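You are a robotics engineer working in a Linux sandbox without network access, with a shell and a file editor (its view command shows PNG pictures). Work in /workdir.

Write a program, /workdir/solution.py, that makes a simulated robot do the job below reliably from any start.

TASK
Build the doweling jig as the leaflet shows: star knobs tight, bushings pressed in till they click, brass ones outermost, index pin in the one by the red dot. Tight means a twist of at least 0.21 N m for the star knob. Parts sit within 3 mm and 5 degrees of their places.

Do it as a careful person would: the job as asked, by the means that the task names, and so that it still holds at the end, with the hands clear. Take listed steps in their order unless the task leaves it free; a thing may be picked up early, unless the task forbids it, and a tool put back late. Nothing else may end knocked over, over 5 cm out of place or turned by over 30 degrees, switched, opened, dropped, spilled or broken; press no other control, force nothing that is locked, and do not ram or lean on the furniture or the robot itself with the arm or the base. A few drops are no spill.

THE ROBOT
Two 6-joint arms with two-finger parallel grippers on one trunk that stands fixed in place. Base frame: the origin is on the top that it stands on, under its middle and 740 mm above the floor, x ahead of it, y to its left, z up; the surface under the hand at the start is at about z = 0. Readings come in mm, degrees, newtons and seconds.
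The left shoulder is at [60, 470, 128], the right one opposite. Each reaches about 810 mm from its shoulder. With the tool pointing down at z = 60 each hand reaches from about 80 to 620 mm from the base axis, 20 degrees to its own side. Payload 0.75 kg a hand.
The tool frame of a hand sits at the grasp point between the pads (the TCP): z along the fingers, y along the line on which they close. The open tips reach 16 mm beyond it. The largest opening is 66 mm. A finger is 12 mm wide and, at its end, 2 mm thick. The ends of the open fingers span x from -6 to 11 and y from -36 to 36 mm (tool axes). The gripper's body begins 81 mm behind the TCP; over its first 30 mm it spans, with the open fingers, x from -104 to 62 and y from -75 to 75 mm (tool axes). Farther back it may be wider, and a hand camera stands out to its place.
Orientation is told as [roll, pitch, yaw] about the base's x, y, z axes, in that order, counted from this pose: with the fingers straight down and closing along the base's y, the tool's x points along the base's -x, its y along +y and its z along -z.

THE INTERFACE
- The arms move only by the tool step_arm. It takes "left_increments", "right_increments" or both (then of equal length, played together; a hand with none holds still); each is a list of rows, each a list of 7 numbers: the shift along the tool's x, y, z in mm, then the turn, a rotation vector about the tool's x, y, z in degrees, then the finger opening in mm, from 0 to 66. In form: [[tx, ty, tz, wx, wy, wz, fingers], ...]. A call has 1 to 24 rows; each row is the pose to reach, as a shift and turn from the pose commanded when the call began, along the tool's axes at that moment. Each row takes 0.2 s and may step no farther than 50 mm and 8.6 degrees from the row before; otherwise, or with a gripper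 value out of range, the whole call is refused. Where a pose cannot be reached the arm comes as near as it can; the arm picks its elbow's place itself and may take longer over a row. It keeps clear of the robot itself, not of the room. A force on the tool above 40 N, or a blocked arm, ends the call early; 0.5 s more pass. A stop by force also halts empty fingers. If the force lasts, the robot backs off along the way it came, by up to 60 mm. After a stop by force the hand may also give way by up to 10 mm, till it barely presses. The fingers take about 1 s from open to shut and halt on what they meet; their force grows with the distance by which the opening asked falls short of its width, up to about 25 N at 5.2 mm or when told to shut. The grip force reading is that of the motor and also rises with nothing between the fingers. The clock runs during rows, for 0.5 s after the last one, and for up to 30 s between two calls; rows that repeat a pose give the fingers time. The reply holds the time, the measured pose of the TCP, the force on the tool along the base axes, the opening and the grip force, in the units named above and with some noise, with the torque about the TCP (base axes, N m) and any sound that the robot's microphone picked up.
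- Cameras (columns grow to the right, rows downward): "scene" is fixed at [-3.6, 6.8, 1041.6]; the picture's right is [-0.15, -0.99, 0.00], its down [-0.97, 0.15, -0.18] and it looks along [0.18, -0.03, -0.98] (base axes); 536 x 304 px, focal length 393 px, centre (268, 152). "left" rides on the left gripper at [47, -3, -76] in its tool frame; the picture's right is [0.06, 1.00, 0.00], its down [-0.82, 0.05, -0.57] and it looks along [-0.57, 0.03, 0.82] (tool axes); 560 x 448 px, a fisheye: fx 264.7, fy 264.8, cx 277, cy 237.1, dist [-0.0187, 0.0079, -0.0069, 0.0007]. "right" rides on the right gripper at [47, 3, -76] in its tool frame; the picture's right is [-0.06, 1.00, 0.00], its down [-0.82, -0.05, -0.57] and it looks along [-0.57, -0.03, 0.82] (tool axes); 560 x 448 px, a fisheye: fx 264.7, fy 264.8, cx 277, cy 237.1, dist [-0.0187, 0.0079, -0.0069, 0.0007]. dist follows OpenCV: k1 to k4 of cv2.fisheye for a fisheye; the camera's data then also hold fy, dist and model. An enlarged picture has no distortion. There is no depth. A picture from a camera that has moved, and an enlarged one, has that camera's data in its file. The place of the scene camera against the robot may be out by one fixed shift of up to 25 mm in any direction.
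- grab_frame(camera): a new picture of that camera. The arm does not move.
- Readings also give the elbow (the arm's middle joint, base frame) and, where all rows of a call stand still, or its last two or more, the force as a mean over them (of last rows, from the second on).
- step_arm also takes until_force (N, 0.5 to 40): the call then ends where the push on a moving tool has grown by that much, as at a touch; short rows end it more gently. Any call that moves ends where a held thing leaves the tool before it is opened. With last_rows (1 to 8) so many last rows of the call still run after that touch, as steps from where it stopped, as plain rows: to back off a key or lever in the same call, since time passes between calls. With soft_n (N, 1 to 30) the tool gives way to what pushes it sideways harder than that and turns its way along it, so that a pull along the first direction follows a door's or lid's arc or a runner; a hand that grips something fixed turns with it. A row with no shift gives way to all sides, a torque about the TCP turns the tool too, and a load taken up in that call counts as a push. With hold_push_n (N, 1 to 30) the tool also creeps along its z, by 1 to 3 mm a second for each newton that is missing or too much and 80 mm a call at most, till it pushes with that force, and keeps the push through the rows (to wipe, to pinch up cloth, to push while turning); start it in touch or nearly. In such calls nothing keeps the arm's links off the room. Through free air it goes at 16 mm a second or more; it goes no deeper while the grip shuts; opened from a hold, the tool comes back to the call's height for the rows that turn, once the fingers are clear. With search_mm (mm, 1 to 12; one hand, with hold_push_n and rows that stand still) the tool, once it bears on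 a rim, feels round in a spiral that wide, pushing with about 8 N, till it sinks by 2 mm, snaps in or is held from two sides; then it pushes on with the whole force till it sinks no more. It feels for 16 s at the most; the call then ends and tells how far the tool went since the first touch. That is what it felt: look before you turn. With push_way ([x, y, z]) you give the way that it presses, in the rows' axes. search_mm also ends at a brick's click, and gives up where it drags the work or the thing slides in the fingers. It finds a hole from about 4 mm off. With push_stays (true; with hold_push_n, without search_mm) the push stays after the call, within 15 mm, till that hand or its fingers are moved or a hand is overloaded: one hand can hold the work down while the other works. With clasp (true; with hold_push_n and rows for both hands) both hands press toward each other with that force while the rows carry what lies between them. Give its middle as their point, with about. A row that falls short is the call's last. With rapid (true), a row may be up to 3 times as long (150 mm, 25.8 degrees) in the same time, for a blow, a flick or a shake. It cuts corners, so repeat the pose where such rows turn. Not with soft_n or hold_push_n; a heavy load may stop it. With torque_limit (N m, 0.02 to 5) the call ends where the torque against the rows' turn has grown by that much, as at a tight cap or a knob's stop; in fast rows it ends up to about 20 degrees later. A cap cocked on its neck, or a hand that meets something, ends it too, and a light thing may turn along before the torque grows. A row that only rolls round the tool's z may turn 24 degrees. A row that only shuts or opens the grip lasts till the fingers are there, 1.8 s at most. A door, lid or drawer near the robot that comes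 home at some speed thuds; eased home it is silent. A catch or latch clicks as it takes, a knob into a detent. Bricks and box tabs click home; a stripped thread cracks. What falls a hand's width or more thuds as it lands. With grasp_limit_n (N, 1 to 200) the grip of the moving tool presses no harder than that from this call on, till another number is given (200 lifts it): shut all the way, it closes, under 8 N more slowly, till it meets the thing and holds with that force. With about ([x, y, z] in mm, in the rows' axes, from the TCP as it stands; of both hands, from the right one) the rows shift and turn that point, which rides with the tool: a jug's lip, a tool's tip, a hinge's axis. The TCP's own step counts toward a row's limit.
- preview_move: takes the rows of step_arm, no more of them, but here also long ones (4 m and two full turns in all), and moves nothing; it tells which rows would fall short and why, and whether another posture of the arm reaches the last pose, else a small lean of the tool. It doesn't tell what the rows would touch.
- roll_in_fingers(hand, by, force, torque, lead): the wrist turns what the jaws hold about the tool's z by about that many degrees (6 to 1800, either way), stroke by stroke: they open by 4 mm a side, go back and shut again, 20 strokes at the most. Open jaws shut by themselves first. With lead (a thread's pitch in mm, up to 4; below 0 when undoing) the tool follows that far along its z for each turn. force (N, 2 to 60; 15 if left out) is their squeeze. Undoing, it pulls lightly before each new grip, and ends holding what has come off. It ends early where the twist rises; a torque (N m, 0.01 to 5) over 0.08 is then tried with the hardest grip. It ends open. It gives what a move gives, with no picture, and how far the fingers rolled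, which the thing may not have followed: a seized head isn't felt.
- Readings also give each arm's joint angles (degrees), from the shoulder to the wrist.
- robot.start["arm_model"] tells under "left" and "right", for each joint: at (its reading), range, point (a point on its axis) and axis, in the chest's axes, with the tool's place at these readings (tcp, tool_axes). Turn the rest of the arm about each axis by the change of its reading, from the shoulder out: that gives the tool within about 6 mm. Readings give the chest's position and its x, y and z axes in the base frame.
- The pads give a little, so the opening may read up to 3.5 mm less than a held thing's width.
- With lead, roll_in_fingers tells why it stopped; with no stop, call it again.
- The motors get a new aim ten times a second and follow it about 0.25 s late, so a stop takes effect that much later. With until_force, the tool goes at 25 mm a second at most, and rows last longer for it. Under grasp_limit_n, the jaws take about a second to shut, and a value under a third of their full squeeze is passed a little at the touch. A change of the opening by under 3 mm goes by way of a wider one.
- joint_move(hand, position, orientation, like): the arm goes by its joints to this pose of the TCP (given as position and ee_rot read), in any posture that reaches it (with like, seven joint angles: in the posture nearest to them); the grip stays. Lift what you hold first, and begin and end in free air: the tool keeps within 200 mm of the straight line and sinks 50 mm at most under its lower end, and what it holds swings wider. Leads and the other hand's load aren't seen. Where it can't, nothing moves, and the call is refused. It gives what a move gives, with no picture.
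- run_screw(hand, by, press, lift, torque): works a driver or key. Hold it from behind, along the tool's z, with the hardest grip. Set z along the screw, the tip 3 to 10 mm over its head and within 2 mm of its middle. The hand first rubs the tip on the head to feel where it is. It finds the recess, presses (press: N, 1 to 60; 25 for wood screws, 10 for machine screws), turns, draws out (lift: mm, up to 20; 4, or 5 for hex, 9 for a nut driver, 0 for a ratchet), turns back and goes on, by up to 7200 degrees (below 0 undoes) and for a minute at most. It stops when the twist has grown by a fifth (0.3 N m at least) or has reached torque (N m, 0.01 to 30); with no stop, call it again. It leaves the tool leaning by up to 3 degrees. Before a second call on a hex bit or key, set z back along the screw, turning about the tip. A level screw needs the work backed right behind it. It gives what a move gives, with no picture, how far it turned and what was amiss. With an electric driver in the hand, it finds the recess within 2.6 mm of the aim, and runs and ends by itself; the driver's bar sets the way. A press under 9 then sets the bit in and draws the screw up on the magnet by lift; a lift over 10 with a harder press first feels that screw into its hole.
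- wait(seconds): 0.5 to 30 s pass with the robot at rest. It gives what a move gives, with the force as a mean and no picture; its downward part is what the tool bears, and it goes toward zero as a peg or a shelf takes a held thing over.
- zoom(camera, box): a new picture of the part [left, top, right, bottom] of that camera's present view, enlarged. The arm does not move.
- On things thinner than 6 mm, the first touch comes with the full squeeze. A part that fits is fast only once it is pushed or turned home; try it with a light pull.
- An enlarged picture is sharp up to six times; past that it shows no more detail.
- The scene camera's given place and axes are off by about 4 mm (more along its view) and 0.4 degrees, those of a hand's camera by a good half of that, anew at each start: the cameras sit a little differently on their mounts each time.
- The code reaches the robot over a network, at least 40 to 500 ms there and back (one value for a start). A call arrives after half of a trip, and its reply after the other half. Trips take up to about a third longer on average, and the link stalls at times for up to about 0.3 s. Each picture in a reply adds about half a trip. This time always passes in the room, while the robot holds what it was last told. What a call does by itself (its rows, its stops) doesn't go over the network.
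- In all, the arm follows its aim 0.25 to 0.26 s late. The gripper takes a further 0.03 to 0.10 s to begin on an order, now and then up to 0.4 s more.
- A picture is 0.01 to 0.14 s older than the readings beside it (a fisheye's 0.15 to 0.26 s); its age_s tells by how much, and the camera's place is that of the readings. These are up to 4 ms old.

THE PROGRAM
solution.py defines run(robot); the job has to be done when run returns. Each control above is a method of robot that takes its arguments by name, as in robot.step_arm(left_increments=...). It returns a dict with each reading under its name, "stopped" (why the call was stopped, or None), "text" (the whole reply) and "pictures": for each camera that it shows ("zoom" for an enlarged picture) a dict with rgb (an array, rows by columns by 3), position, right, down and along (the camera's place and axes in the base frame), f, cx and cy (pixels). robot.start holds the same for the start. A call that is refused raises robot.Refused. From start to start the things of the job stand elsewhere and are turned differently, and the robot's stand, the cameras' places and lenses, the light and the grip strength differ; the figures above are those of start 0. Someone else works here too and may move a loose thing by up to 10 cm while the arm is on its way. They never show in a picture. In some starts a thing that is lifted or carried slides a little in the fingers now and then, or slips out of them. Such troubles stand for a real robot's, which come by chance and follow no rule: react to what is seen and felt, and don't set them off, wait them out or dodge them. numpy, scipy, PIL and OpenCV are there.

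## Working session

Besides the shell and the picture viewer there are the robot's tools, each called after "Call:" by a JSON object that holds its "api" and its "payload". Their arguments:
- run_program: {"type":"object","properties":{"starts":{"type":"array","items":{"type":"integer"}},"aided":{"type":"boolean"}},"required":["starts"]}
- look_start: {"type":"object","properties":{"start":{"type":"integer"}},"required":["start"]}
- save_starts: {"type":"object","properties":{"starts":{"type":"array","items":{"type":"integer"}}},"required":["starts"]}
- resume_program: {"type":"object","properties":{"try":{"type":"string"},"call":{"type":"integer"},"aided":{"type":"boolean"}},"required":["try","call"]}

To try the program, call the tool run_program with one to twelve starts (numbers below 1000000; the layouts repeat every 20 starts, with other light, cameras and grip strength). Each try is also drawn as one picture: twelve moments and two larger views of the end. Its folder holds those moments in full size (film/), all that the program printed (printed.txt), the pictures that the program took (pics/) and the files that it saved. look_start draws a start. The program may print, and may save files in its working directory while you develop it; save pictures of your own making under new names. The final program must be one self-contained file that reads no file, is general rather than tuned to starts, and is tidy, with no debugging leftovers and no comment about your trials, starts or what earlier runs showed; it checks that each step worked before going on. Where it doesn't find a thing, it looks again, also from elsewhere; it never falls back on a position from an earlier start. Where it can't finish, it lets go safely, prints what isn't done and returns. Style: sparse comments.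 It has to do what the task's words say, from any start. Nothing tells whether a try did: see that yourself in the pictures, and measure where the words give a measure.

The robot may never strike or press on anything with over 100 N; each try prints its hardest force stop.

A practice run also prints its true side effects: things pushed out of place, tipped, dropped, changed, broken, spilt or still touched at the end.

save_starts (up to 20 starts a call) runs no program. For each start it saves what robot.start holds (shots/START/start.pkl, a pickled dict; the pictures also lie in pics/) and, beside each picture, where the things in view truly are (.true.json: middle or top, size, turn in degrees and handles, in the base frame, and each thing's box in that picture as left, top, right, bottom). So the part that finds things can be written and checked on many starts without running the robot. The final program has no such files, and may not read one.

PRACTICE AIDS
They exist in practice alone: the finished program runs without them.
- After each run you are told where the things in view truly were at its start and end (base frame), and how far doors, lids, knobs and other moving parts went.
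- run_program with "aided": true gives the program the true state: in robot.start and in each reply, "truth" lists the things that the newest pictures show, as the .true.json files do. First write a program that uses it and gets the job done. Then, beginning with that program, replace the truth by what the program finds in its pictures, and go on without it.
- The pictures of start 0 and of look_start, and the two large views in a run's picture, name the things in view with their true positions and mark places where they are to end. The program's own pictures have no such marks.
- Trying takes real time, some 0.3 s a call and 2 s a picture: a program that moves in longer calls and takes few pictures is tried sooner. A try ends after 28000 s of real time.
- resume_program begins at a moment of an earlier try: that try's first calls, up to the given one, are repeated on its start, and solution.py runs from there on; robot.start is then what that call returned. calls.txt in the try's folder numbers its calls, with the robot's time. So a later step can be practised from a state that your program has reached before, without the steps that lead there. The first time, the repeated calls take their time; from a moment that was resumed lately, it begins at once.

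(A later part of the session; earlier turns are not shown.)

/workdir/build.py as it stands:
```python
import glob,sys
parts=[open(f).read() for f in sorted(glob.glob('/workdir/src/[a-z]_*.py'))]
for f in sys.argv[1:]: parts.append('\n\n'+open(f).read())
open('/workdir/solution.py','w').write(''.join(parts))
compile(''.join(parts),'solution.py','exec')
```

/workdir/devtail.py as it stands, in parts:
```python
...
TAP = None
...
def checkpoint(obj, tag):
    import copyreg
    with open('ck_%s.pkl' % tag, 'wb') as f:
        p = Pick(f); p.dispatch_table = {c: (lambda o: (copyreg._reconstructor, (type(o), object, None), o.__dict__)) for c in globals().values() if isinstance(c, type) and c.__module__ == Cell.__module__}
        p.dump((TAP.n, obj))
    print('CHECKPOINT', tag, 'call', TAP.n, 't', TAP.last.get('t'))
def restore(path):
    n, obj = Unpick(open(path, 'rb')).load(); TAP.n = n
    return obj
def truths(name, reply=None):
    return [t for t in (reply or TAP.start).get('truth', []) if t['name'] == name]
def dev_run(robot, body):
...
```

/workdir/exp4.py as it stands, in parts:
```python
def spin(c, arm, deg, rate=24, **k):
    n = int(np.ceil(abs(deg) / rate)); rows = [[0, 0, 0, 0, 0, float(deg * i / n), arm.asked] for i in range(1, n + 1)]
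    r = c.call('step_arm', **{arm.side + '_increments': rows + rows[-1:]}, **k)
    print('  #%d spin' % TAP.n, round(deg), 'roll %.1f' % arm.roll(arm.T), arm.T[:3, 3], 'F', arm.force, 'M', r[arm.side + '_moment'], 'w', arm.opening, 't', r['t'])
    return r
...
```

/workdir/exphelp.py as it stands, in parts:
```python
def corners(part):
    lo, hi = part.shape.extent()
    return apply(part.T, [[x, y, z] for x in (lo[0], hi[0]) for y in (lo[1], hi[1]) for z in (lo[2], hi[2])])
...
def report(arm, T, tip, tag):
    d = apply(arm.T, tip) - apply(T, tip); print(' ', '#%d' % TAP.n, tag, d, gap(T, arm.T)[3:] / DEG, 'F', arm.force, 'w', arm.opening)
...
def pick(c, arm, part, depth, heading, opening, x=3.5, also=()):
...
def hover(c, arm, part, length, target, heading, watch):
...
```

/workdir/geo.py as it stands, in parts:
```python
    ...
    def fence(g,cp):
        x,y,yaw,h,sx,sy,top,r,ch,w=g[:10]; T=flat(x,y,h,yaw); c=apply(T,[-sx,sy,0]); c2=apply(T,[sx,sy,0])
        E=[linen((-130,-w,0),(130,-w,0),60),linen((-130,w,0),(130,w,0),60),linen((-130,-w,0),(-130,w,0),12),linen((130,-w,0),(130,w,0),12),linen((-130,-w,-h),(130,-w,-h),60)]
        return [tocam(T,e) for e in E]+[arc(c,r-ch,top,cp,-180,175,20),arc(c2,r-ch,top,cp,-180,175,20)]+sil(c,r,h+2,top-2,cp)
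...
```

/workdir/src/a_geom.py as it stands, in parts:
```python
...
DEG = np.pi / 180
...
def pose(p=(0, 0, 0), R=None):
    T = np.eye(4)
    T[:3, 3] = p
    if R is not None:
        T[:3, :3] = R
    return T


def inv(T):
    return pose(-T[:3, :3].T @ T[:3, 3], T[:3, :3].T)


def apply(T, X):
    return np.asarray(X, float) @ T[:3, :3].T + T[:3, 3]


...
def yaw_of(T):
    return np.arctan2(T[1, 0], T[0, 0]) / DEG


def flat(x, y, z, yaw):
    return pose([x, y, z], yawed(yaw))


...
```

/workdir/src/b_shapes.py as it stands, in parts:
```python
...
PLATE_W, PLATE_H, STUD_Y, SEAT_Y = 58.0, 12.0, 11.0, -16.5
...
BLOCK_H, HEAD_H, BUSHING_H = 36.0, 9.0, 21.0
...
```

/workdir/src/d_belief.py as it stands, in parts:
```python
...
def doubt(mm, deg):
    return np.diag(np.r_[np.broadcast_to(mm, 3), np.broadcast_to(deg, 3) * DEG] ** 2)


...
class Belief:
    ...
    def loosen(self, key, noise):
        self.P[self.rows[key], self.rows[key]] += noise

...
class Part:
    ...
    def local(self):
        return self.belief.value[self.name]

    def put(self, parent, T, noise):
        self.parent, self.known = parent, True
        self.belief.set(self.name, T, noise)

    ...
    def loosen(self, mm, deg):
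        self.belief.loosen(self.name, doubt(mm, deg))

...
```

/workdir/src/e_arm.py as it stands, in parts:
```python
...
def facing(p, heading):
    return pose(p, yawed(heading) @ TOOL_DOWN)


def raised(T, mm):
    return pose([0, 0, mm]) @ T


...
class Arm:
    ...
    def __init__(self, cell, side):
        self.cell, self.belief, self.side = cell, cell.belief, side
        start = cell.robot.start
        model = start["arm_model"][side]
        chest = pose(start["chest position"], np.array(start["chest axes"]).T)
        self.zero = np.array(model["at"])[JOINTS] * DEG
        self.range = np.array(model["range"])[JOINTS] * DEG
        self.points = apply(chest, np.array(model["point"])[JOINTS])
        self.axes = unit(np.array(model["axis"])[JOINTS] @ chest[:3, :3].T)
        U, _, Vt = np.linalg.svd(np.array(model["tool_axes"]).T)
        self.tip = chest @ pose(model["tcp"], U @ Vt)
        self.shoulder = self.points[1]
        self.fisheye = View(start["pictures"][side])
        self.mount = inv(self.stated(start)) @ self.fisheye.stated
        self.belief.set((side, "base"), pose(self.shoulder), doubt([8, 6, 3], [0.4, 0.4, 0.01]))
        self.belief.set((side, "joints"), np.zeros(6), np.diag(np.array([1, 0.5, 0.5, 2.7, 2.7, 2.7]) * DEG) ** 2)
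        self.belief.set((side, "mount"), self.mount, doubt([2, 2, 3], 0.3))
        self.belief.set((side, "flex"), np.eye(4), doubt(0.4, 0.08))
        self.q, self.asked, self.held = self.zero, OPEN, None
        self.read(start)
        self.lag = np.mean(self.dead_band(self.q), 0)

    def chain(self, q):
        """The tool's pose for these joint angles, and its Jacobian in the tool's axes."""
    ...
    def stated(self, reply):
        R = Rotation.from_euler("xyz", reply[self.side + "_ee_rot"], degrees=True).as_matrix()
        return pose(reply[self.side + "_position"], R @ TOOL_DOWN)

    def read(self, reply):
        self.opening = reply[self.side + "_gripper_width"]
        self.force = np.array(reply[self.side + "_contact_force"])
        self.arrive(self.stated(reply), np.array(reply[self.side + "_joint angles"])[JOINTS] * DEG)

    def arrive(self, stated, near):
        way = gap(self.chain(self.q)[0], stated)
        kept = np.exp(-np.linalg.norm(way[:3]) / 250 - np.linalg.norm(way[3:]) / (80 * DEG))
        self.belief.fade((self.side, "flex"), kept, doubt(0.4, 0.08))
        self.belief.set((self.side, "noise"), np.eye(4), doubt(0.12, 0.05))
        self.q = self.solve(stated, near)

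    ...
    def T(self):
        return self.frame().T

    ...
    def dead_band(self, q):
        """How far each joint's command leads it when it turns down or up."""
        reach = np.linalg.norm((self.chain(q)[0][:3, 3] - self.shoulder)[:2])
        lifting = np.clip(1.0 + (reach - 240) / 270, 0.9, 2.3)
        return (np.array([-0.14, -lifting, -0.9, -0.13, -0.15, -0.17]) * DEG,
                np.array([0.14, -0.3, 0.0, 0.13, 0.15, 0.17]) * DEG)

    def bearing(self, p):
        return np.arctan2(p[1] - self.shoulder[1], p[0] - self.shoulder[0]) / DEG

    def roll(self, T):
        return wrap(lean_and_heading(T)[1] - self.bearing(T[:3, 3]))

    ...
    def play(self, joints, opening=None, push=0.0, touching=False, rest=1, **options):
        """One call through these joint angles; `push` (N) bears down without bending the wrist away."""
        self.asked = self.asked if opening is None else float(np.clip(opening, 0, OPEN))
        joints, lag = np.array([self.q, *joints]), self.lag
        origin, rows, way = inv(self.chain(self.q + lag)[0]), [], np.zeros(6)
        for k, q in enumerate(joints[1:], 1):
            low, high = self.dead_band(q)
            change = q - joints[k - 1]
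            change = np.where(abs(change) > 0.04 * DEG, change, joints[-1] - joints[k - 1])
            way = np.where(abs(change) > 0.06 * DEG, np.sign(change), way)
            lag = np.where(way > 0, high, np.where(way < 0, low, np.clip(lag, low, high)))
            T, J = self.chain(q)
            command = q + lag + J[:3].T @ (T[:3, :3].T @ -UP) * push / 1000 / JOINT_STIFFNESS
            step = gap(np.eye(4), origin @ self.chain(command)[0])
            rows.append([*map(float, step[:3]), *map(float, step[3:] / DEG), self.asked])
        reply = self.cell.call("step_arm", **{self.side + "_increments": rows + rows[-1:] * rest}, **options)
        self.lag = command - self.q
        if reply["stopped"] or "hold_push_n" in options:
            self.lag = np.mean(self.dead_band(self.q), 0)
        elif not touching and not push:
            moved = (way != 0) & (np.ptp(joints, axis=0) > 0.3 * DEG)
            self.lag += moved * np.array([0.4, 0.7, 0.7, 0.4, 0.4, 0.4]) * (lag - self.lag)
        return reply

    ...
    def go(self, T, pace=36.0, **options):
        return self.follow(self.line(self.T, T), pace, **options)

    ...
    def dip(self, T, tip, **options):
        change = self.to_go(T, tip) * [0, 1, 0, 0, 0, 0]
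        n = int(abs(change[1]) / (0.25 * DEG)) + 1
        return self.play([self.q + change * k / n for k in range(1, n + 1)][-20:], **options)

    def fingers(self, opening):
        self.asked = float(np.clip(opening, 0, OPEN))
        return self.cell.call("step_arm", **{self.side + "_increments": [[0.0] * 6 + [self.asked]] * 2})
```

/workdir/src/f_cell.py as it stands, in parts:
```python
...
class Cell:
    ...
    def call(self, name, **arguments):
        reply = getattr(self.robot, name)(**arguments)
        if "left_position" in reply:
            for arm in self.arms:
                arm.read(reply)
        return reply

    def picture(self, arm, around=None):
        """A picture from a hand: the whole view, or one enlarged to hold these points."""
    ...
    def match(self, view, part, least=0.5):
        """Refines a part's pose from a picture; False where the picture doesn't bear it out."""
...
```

```bash
cd /workdir; python - <<'E'
s=open('src/e_arm.py').read()
s=s.replace("self.lag = np.mean(self.dead_band(self.q), 0)\n\n    def chain","self.forget_command()\n\n    def chain")
s=s.replace("""    def bearing""","""    def forget_command(self):
        self.command, self.strained = self.q + np.mean(self.dead_band(self.q), 0), False

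    def bearing""")
s=s.replace("""        joints, lag = np.array([self.q, *joints]), self.lag
        origin, rows, way = inv(self.chain(self.q + lag)[0]), [], np.zeros(6)
""","""        joints, lag = np.array([self.q, *joints]), self.command - self.q
        origin, rows, way = inv(self.chain(self.command)[0]), [], np.zeros(6)
""")
s=s.replace("np.where(way < 0, low, np.clip(lag, low, high)))","np.where(way < 0, low, np.clip(lag, low, high) if self.strained else lag))")
s=s.replace("""        self.lag = command - self.q
        if reply["stopped"] or "hold_push_n" in options:
            self.lag = np.mean(self.dead_band(self.q), 0)
        elif not touching and not push:
            moved = (way != 0) & (np.ptp(joints, axis=0) > 0.3 * DEG)
            self.lag += moved * np.array([0.4, 0.7, 0.7, 0.4, 0.4, 0.4]) * (lag - self.lag)
""","""        self.command, self.strained = command, touching or push > 0
        if reply["stopped"] or "hold_push_n" in options:
            self.forget_command()
        elif not self.strained:
            moved = (way != 0) & (np.ptp(joints, axis=0) > 0.3 * DEG)
            self.command = command + moved * np.array([0.4, 0.6, 0.6, 0.4, 0.4, 0.4]) * (self.q + lag - command)
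""")
s=s.replace("""    def fingers(self, opening):""","""    def spin(self, deg, rate=24.0, **options):
        \"\"\"Rolls the last joint alone, clockwise as seen from above.\"\"\"
        n = int(abs(deg) / rate) + 1
        rows = [[0.0] * 5 + [float(deg * k / n), self.asked] for k in range(1, n + 1)]
        reply = self.cell.call("step_arm", **{self.side + "_increments": rows + rows[-1:]}, **options)
        self.command = self.command + np.eye(6)[5] * deg * DEG * self.chain(self.q)[1][5, 5]
        if reply["stopped"]:
            self.forget_command()
        return reply

    def fingers(self, opening):""")
s=s.replace("""        self.arrive(self.stated(reply)""","""        self.twist = reply[self.side + "_moment"][2]
        self.arrive(self.stated(reply)""")
open('src/e_arm.py','w').write(s)
E
cat > exp5.py <<'E'
def body(robot):
    c = restore('/workdir/runs/010_start12/ck_stroke4.pkl'); L, R = c.left, c.right
    for a in c.arms: a.forget_command()
    def st(tag):
        print('#%d' % TAP.n, tag, 'roll %.1f' % R.roll(R.T), 'lag %.2f' % ((R.command - R.q)[5] / DEG), R.T[:3, 3], 'F', R.force, 'Mz', R.twist, 'w', R.opening, [(t['centre'], t['yaw']) for t in truths('star knob', TAP.last)[:1] + truths('beech jig fence', TAP.last)])
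    R.spin(R.roll(R.T) + 100); st('pre')
    for i in range(14):
        R.spin(4, 2); c.picture(R) if i % 3 == 2 else 0; st('step')
def run(robot): dev_run(robot, body)
E
python build.py devtail.py exphelp.py exp5.py
```

```text
(no output)
```

Call:
{"api": "resume_program", "payload": {"try": "010_start12", "call": 231, "aided": true}}

```text
start 12: the program ran to its end; ended at 399 s after 19 calls; force stops 0; side effects: dj knob1 is still touched; picture: runs/011_start12/film.png
truly, at the start (base frame, mm): beech jig fence middle [246.0, 57.0, 26.0], turned -87.0 degrees; drilled jig plate middle [357.0, 307.0, 16.0], turned -86.0 degrees; index pin middle [407.0, -295.0, 24.0], turned 108.0 degrees; thick washer middle [240.0, 305.0, 24.0], turned -90.0 degrees; thick washer middle [240.0, 255.0, 24.0], turned -90.0 degrees; brass drill bushing middle [323.0, -181.0, 35.0], turned -81.0 degrees; steel drill bushing middle [272.0, -189.0, 35.0], turned -81.0 degrees; steel drill bushing middle [294.0, -337.0, 35.0], turned -81.0 degrees; steel drill bushing middle [331.0, -231.0, 35.0], turned -81.0 degrees; steel drill bushing middle [287.0, -288.0, 35.0], turned -81.0 degrees; brass drill bushing middle [279.0, -238.0, 35.0], turned -81.0 degrees; star knob middle [202.0, -248.0, 12.0], turned 129.0 degrees; star knob middle [127.0, -293.0, 12.0], turned 125.0 degrees; bushing block middle [309.0, -259.0, 18.0], turned -81.0 degrees; leaflet middle [578.0, 45.0, 133.0], turned -101.0 degrees
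truly, at the end (base frame, mm): beech jig fence middle [257.0, 43.0, 29.0], turned -22.0 degrees; drilled jig plate middle [253.0, 34.0, 38.0], turned -22.0 degrees; index pin middle [407.0, -295.0, 24.0], turned 108.0 degrees; thick washer middle [357.0, 3.0, 48.0], turned 158.0 degrees; thick washer middle [156.0, 84.0, 45.0], turned 161.0 degrees; brass drill bushing middle [323.0, -181.0, 35.0], turned -81.0 degrees; steel drill bushing middle [272.0, -189.0, 35.0], turned -81.0 degrees; steel drill bushing middle [294.0, -337.0, 35.0], turned -81.0 degrees; steel drill bushing middle [331.0, -231.0, 35.0], turned -81.0 degrees; steel drill bushing middle [287.0, -288.0, 35.0], turned -81.0 degrees; brass drill bushing middle [279.0, -238.0, 35.0], turned -81.0 degrees; star knob middle [356.0, 2.0, 62.0], turned -155.0 degrees; star knob middle [127.0, -293.0, 12.0], turned 125.0 degrees; leaflet middle [578.0, 45.0, 133.0], turned -101.0 degrees; bushing block middle [309.0, -259.0, 18.0], turned -81.0 degrees; small primed panel middle [320.0, 750.0, 78.0], turned -90.0 degrees
#232 pre roll -99.4 lag 0.63 [357.39   1.18  69.64] F [ 1.5 -1.2  1. ] Mz 0.06 w 32.9 [([357.0, 1.0, 59.0], -100.0), ([249.0, 1.0, 27.0], 1.0)]
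#233 step roll -103.0 lag 1.01 [357.31   0.87  69.98] F [-4.7 -8.4 -1.2] Mz 0.07 w 32.9 [([356.0, 1.0, 59.0], -104.0), ([249.0, 1.0, 27.0], 0.0)]
#234 step roll -107.1 lag 0.92 [357.01   0.67  70.49] F [-4.5 -7.8 -0.8] Mz 0.1 w 32.9 [([356.0, 1.0, 60.0], -108.0), ([248.0, 1.0, 27.0], 0.0)]
#236 step roll -110.7 lag 1.38 [357.26   0.58  71.08] F [-4.4 -8.3  0.4] Mz 0.15 w 32.9 [([356.0, 1.0, 60.0], -112.0), ([248.0, 1.0, 28.0], 0.0)]
#237 step roll -114.5 lag 1.52 [356.95   0.87  71.12] F [-3.8 -5.6  0. ] Mz 0.19 w 32.9 [([356.0, 1.0, 60.0], -115.0), ([248.0, 1.0, 28.0], 0.0)]
#238 step roll -118.3 lag 1.76 [356.84   0.96  71.3 ] F [-2.  -3.7  0.4] Mz 0.25 w 32.9 [([356.0, 1.0, 61.0], -119.0), ([248.0, 1.0, 28.0], 0.0)]
#240 step roll -122.3 lag 1.74 [356.95   1.16  71.82] F [-2.9 -6.6  1.1] Mz 0.29 w 32.9 [([356.0, 1.0, 61.0], -123.0), ([248.0, 1.0, 28.0], 0.0)]
#241 step roll -125.8 lag 2.18 [356.67   1.26  72.01] F [-1.  -3.6 -4. ] Mz 0.35 w 32.9 [([356.0, 2.0, 61.0], -127.0), ([248.0, 2.0, 28.0], 0.0)]
#242 step roll -130.6 lag 1.40 [356.67   1.26  72.11] F [-0.2 -2.7 -2.5] Mz 0.22 w 32.9 [([356.0, 2.0, 61.0], -131.0), ([249.0, 10.0, 28.0], -4.0)]
#244 step roll -133.8 lag 2.22 [357.23   1.32  72.24] F [7.  9.5 0.7] Mz 0.39 w 32.9 [([356.0, 2.0, 61.0], -135.0), ([249.0, 13.0, 28.0], -6.0)]
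#245 step roll -137.0 lag 3.01 [356.66   1.37  72.28] F [ 4.9  5.1 -2. ] Mz 0.47 w 32.9 [([356.0, 2.0, 61.0], -138.0), ([249.0, 13.0, 28.0], -6.0)]
#246 step roll -142.8 lag 1.22 [356.67   1.36  72.29] F [ 4.1  6.2 -2.2] Mz 0.17 w 32.9 [([356.0, 2.0, 62.0], -143.0), ([251.0, 23.0, 28.0], -11.0)]
#248 step roll -147.0 lag 1.01 [356.96   1.31  72.26] F [-0.9 -2.3 -2.9] Mz 0.19 w 32.9 [([356.0, 2.0, 62.0], -148.0), ([253.0, 31.0, 28.0], -15.0)]
#249 step roll -150.9 lag 1.09 [356.58   1.46  72.5 ] F [-0.4 -1.8 -3.2] Mz 0.15 w 32.9 [([356.0, 2.0, 62.0], -152.0), ([255.0, 37.0, 29.0], -19.0)]
#250 step roll -154.3 lag 1.74 [356.86   2.07  72.35] F [ 4.8  5.9 -0.9] Mz 0.31 w 32.9 [([356.0, 2.0, 62.0], -155.0), ([257.0, 43.0, 29.0], -22.0)]
calls 250 sim 399 s real 43 s cpu 1 s
```

```bash
cd /workdir; cat > exp6.py <<'E'
def body(robot):
    c = restore('/workdir/runs/010_start12/ck_stroke4.pkl'); L, R = c.left, c.right
    c.call('wait', seconds=.5); R.asked = 46; R.held = None
    for a in c.arms: a.forget_command()
    c.fence.put(None, flat(248, 10, 30, -4.6), doubt([2, 2, .2], [.1, .1, 1]))
    R.go(raised(R.T, 60)); v = c.picture(R); c.match(v, c.plate); c.match(v, c.fence)
    L.go(facing([250, 130, 100], -90))
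    def st(tag):
        print('   ', tag, [(t['centre'], t['yaw'], t['tilt']) for t in truths('drilled jig plate', TAP.last)], [(t['centre'], t['tilt']) for t in truths('steel drill bushing', TAP.last) if t['centre'][1] > -100])
    for b, x, head in ((c.steel[0], 16, 0), (c.steel[1], -16, 90)):
        pick(c, R, b, 7, 10, 28, also=(c.block,))
        seat = lambda: c.plate.T @ pose([x, SEAT_Y, 0])
        goal, tip = hover(c, R, b, BUSHING_H, seat, yaw_of(c.plate.T) + head, (c.plate, c.fence))
        checkpoint(c, 'bush%d' % head)
        R.dip(goal(-4), tip(), touching=True); report(R, goal(), tip(), 'dip'); c.picture(R); st('')
        R.go(goal(-8), 3, touching=True); report(R, goal(), tip(), 'down'); c.picture(R); st('')
        for F in (0.1, 5, 10, 15, 20):
            depth = (apply(R.T, tip()) - apply(goal(), tip()))[2]
            R.go(goal(max(-12, depth - 3)), 2, push=F); report(R, goal(), tip(), 'push %d' % F); c.picture(R); st('')
        R.go(R.T, touching=False); R.fingers(28); R.held = None; b.put(c.plate, pose([x, SEAT_Y, HEAD_H]), doubt([.1, .1, 2], .3))
        R.go(raised(R.T, 20), 8, rest=2); c.fence.loosen([2, 2, 0], [0, 0, 1]); v = c.picture(R); c.match(v, c.plate); c.match(v, c.fence)
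        c.match(c.picture(R, corners(b)), b); print('height', b.local[2, 3]); st('end')
    checkpoint(c, 'two')
    pick(c, R, c.pin, 13, 10, 28)
def run(robot): dev_run(robot, body)
E
python build.py devtail.py exphelp.py exp6.py
```

```text
(no output)
```

Call:
{"api": "resume_program", "payload": {"try": "010_start12", "call": 234, "aided": true}}

```text
start 12: the program ran to its end; ended at 511 s after 103 calls; force stops 1, the hardest at 40 N; side effects: dj pin is still touched; picture: runs/012_start12/film.png
truly, at the start (base frame, mm): beech jig fence middle [246.0, 57.0, 26.0], turned -87.0 degrees; drilled jig plate middle [357.0, 307.0, 16.0], turned -86.0 degrees; index pin middle [407.0, -295.0, 24.0], turned 108.0 degrees; thick washer middle [240.0, 305.0, 24.0], turned -90.0 degrees; thick washer middle [240.0, 255.0, 24.0], turned -90.0 degrees; brass drill bushing middle [323.0, -181.0, 35.0], turned -81.0 degrees; steel drill bushing middle [272.0, -189.0, 35.0], turned -81.0 degrees; steel drill bushing middle [294.0, -337.0, 35.0], turned -81.0 degrees; steel drill bushing middle [331.0, -231.0, 35.0], turned -81.0 degrees; steel drill bushing middle [287.0, -288.0, 35.0], turned -81.0 degrees; brass drill bushing middle [279.0, -238.0, 35.0], turned -81.0 degrees; star knob middle [202.0, -248.0, 12.0], turned 129.0 degrees; star knob middle [127.0, -293.0, 12.0], turned 125.0 degrees; bushing block middle [309.0, -259.0, 18.0], turned -81.0 degrees; leaflet middle [578.0, 45.0, 133.0], turned -101.0 degrees
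truly, at the end (base frame, mm): beech jig fence middle [248.0, 10.0, 26.0], turned -5.0 degrees; drilled jig plate middle [247.0, 0.0, 36.0], turned -5.0 degrees; index pin middle [406.0, -296.0, 99.0], turned 108.0 degrees; thick washer middle [356.0, 2.0, 44.0], turned 175.0 degrees; thick washer middle [140.0, 18.0, 44.0], turned 178.0 degrees; brass drill bushing middle [323.0, -181.0, 35.0], turned -82.0 degrees; steel drill bushing middle [260.0, -20.0, 49.0], turned -103.0 degrees; steel drill bushing middle [230.0, -15.0, 41.0], turned -6.0 degrees; steel drill bushing middle [330.0, -230.0, 35.0], turned -82.0 degrees; steel drill bushing middle [286.0, -287.0, 35.0], turned -82.0 degrees; brass drill bushing middle [279.0, -238.0, 35.0], turned -82.0 degrees; star knob middle [356.0, 1.0, 58.0], turned -141.0 degrees; star knob middle [127.0, -293.0, 12.0], turned 125.0 degrees; bushing block middle [308.0, -259.0, 18.0], turned -82.0 degrees; leaflet middle [578.0, 45.0, 133.0], turned -101.0 degrees
     [([247.0, 0.0, 36.0], -5.0, 0)] [([260.0, -20.0, 49.0], 24), ([230.0, -16.0, 42.0], 0)]
  #310 step_arm: heard: snap
stops so far: 1, the hardest at 40 N
  #310 push 5 [ -0.07   0.   -11.78] [-0.06 -0.01 -0.12] F [ 3.4  8.1 12.1] w 15.8
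     [([247.0, -1.0, 36.0], -5.0, 0)] [([260.0, -20.0, 49.0], 24), ([230.0, -16.0, 41.0], 0)]
  #312 step_arm: stops so far: 1, the hardest at 40 N
  #312 push 10 [ -0.06  -0.05 -11.85] [-0.05  0.09 -0.11] F [ -4.9 -12.7   5.9] w 15.8
     [([247.0, -1.0, 36.0], -5.0, 0)] [([260.0, -20.0, 49.0], 24), ([230.0, -16.0, 41.0], 0)]
  #314 step_arm: stops so far: 1, the hardest at 40 N
  #314 push 15 [ -0.14  -0.   -11.92] [-0.04  0.19 -0.11] F [-0.3  0.1 13.3] w 15.8
     [([247.0, -1.0, 36.0], -5.0, 0)] [([260.0, -20.0, 49.0], 24), ([230.0, -16.0, 41.0], 0)]
  #316 step_arm: stops so far: 1, the hardest at 40 N
  #316 push 20 [ -0.16  -0.05 -12.16] [-0.05  0.09 -0.11] F [ 0.7  1.3 18.7] w 15.8
     [([247.0, -1.0, 36.0], -5.0, 0)] [([260.0, -20.0, 49.0], 24), ([230.0, -16.0, 40.0], 0)]
  #318 step_arm: stops so far: 1, the hardest at 40 N
  #319 step_arm: stops so far: 1, the hardest at 40 N
  #320 step_arm: stops so far: 1, the hardest at 40 N
  #321 match plate ok  q0.98 n250 s1 [ 0.3  -0.    0.24]
  #321 match fence BAD none [0. 0. 0.]
  #322 match steel drill bushing1 ok  q0.93 n226 s0 [-0.1  -0.01  0.09]
height 9.09501580756786
    end [([247.0, 0.0, 36.0], -5.0, 0)] [([260.0, -20.0, 49.0], 24), ([230.0, -15.0, 41.0], 0)]
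CHECKPOINT two call 322 t 492.4
  #323 step_arm: stops so far: 1, the hardest at 40 N
  #324 step_arm: stops so far: 1, the hardest at 40 N
  #325 step_arm: stops so far: 1, the hardest at 40 N
  #326 match pin ok  q0.63 n238 s3 [-0.79 -0.41 -0.73]
  #327 step_arm: stops so far: 1, the hardest at 40 N
  aim True 0 [-0.05  0.02  0.  ]
  #328 step_arm: stops so far: 1, the hardest at 40 N
  #328 grasp [-0.18  0.4  -1.23] [-0.06  0.18 -0.03] F [1.9 0.6 5.7] w 27.7
  #329 match pin ok  q0.58 n346 s1 [ 0.1   0.08 -0.26]
  #330 step_arm: stops so far: 1, the hardest at 40 N
  #330 shut [-0.32  0.04 -2.06] [ 0.18  0.13 -0.02] F [-0.2 -0.3  5.7] w 13.5
  #331 match pin ok  q0.54 n240 s1 [ 0.34 -0.12 -0.23]
  grip [ 0.6  -0.32  1.82] [  0.33  -0.03 -10.02]
  #332 step_arm: stops so far: 1, the hardest at 40 N
  #333 step_arm: stops so far: 1, the hardest at 40 N
  #334 match pin ok  q0.52 n240 s0 [-0.   -0.02 -0.05]
  grip [ 0.6  -0.34  1.77] [  0.35  -0.07 -10.02] 13.5
calls 334 sim 510 s real 195 s cpu 4 s
```

```bash
cd /workdir; head -90 runs/012_start12/printed.txt | cut -c1-170
```

```text
  #234 match plate ok  q0.96 n233 s2 [ 0.59  0.85 -0.62]
  #234 match fence ok  q0.96 n60 s9 [-0.   -0.49 -0.17]
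  #238 match block ok  q0.93 n160 s4 [-0.2   0.48  0.31]
  #239 match steel drill bushing0 ok  q0.95 n252 s1 [-0.15 -0.14  0.39]
  aim True 1 [-0.15  0.07 -0.02]
  #242 grasp [-1.03  1.3  -0.37] [-0.39  0.27  0.18] F [ 0.6 -0.6  3.6] w 27.9
  #243 match steel drill bushing0 ok  q0.89 n272 s1 [-0.02  0.06 -0.12]
  #244 shut [-1.47  1.38 -0.39] [-0.5   0.29  0.18] F [0.8 1.  5.8] w 15.8
  #245 match steel drill bushing0 ok  q0.84 n209 s5 [-0.21  1.36 -0.06]
  grip [ 1.21 -0.18  0.32] [ -0.27  -0.4  -60.82]
  #248 match steel drill bushing0 ok  q0.81 n275 s0 [ 0.02  0.04 -0.11]
  grip [ 1.24 -0.14  0.21] [ -0.25  -0.74 -60.82] 15.8
  #249 step_arm STOP: stopped in row 8 (right hand): the force on the tool passed its limit at 40 N (the readings are from after the stop) (hand on the other arm); the co
  #249 step_arm: stops so far: 1, the hardest at 40 N
stopped in row 8 (right hand): the force on the tool passed its limit at 40 N (the readings are from after the stop) (hand on the other arm); the commanded pose is now th
  #250 step_arm: stops so far: 1, the hardest at 40 N
  #251 match plate ok  q0.66 n139 s16 [-0.83  1.81 -0.3 ]
  #251 match fence BAD none [0. 0. 0.]
  #252 step_arm: stops so far: 1, the hardest at 40 N
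  #253 match steel drill bushing0 ok  q0.84 n268 s0 [ 0.04 -0.01 -0.03]
  #253 match plate BAD q0.95 n83 s35 [0. 0. 0.]
  #253 match fence BAD none [0. 0. 0.]
  #254 step_arm: stops so far: 1, the hardest at 40 N
  #255 step_arm: stops so far: 1, the hardest at 40 N
  #256 step_arm: stops so far: 1, the hardest at 40 N
  #257 step_arm: stops so far: 1, the hardest at 40 N
  #258 step_arm: stops so far: 1, the hardest at 40 N
  aim False 5 [0.14 0.   0.79]
  #258 hover [ 0.47 -0.26 -0.07] [ 0.11 -0.65 -0.84] F [ 0.1 -1.1  1.5] w 15.8
CHECKPOINT bush0 call 258 t 419.9
  #259 step_arm: stops so far: 1, the hardest at 40 N
  #259 dip [ 0.46 -0.06 -0.67] [ 0.11 -0.65 -0.84] F [-1.4 -3.1  7.9] w 15.8
     [([247.0, -1.0, 36.0], -5.0, 0)] [([262.0, -17.0, 52.0], 0)]
  #261 step_arm: stops so far: 1, the hardest at 40 N
  #261 down [ 0.51  0.47 -0.8 ] [-0.28 -0.23 -0.44] F [ 1.4  3.7 17.3] w 15.8
     [([247.0, -1.0, 36.0], -5.0, 0)] [([262.0, -16.0, 52.0], 1)]
  #263 step_arm: stops so far: 1, the hardest at 40 N
  #263 push 0 [ 0.6   0.73 -0.73] [-0.38 -0.23 -0.35] F [ 3.5  6.9 11.5] w 15.8
     [([247.0, 0.0, 36.0], -5.0, 0)] [([262.0, -16.0, 52.0], 1)]
  #265 step_arm: stops so far: 1, the hardest at 40 N
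  #265 push 5 [ 0.5   0.81 -0.86] [-0.49 -0.26  0.05] F [ 0.  -2.1 10.9] w 15.8
     [([247.0, 0.0, 36.0], -5.0, 0)] [([262.0, -16.0, 52.0], 1)]
  #267 step_arm: stops so far: 1, the hardest at 40 N
  #267 push 10 [ 0.45  0.85 -0.6 ] [-0.56  0.09 -0.24] F [-3.3 -8.3 10. ] w 15.8
     [([247.0, 0.0, 36.0], -5.0, 0)] [([262.0, -16.0, 52.0], 1)]
  #269 step_arm: stops so far: 1, the hardest at 40 N
  #269 push 15 [ 0.48  1.   -0.81] [-0.27 -0.06 -0.04] F [ -3.3 -11.9  12.4] w 15.8
     [([247.0, 0.0, 36.0], -5.0, 0)] [([262.0, -16.0, 52.0], 1)]
  #271 step_arm: stops so far: 1, the hardest at 40 N
  #271 push 20 [ 0.32  0.96 -1.74] [-0.38 -0.15 -0.15] F [ 3.8  7.5 21.4] w 15.8
     [([247.0, 0.0, 36.0], -5.0, 0)] [([262.0, -16.0, 52.0], 2)]
  #273 step_arm: stops so far: 1, the hardest at 40 N
  #274 step_arm: stops so far: 1, the hardest at 40 N
  #275 step_arm: stops so far: 1, the hardest at 40 N
  #276 match plate ok  q0.97 n144 s1 [-0.   -1.09  0.  ]
  #276 match fence BAD none [0. 0. 0.]
  #277 match steel drill bushing0 BAD q0.21 n195 s7 [0. 0. 0.]
height 9.0
    end [([247.0, 0.0, 36.0], -5.0, 0)] [([260.0, -20.0, 49.0], 24)]
  #278 step_arm: stops so far: 1, the hardest at 40 N
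  #279 step_arm: stops so far: 1, the hardest at 40 N
  #280 step_arm: stops so far: 1, the hardest at 40 N
  #281 match block ok  q0.97 n160 s7 [-0.68  0.15  0.69]
  #282 match steel drill bushing1 ok  q0.96 n211 s0 [ 0.04 -0.27  0.08]
  #283 step_arm: stops so far: 1, the hardest at 40 N
  #284 step_arm: stops so far: 1, the hardest at 40 N
  #285 step_arm: stops so far: 1, the hardest at 40 N
  #286 step_arm: stops so far: 1, the hardest at 40 N
  aim True 3 [-0.05 -0.05 -0.06]
  #287 step_arm: stops so far: 1, the hardest at 40 N
  #287 grasp [-0.2   0.71  0.35] [-0.27 -0.22  0.17] F [-1.6 -0.8  3.8] w 27.7
  #288 match steel drill bushing1 ok  q0.84 n270 s2 [-0.21  0.24  0.26]
  #289 step_arm: stops so far: 1, the hardest at 40 N
  #289 shut [-0.39  0.47 -0.4 ] [-0.16 -0.42  0.18] F [-3.5 -2.   2.7] w 15.8
  #290 match steel drill bushing1 ok  q0.79 n207 s0 [ 0.01  0.25 -0.  ]
  grip [ 0.4  -0.27  0.43] [ -0.03   0.31 -60.82]
  #291 step_arm: stops so far: 1, the hardest at 40 N
  #292 step_arm: stops so far: 1, the hardest at 40 N
  #293 match steel drill bushing1 ok  q0.84 n273 s0 [ 0.    0.02 -0.17]
  grip [ 0.41 -0.26  0.26] [ -0.2    0.2  -60.82] 15.8
  #294 step_arm: stops so far: 1, the hardest at 40 N
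  #295 step_arm: stops so far: 1, the hardest at 40 N
  #296 match plate ok  q0.95 n248 s3 [-0.01 -0.01 -0.56]
  #296 match fence ok  q0.50 n31 s3 [0.   0.15 0.26]
  #297 step_arm: stops so far: 1, the hardest at 40 N
  #298 match steel drill bushing1 ok  q0.89 n242 s1 [ 0.   -0.07  0.09]
  #298 match plate ok  q0.98 n180 s5 [ 0.11 -0.18 -0.27]
  #298 match fence BAD none [0. 0. 0.]
  #299 step_arm: stops so far: 1, the hardest at 40 N
  #300 step_arm: stops so far: 1, the hardest at 40 N
```

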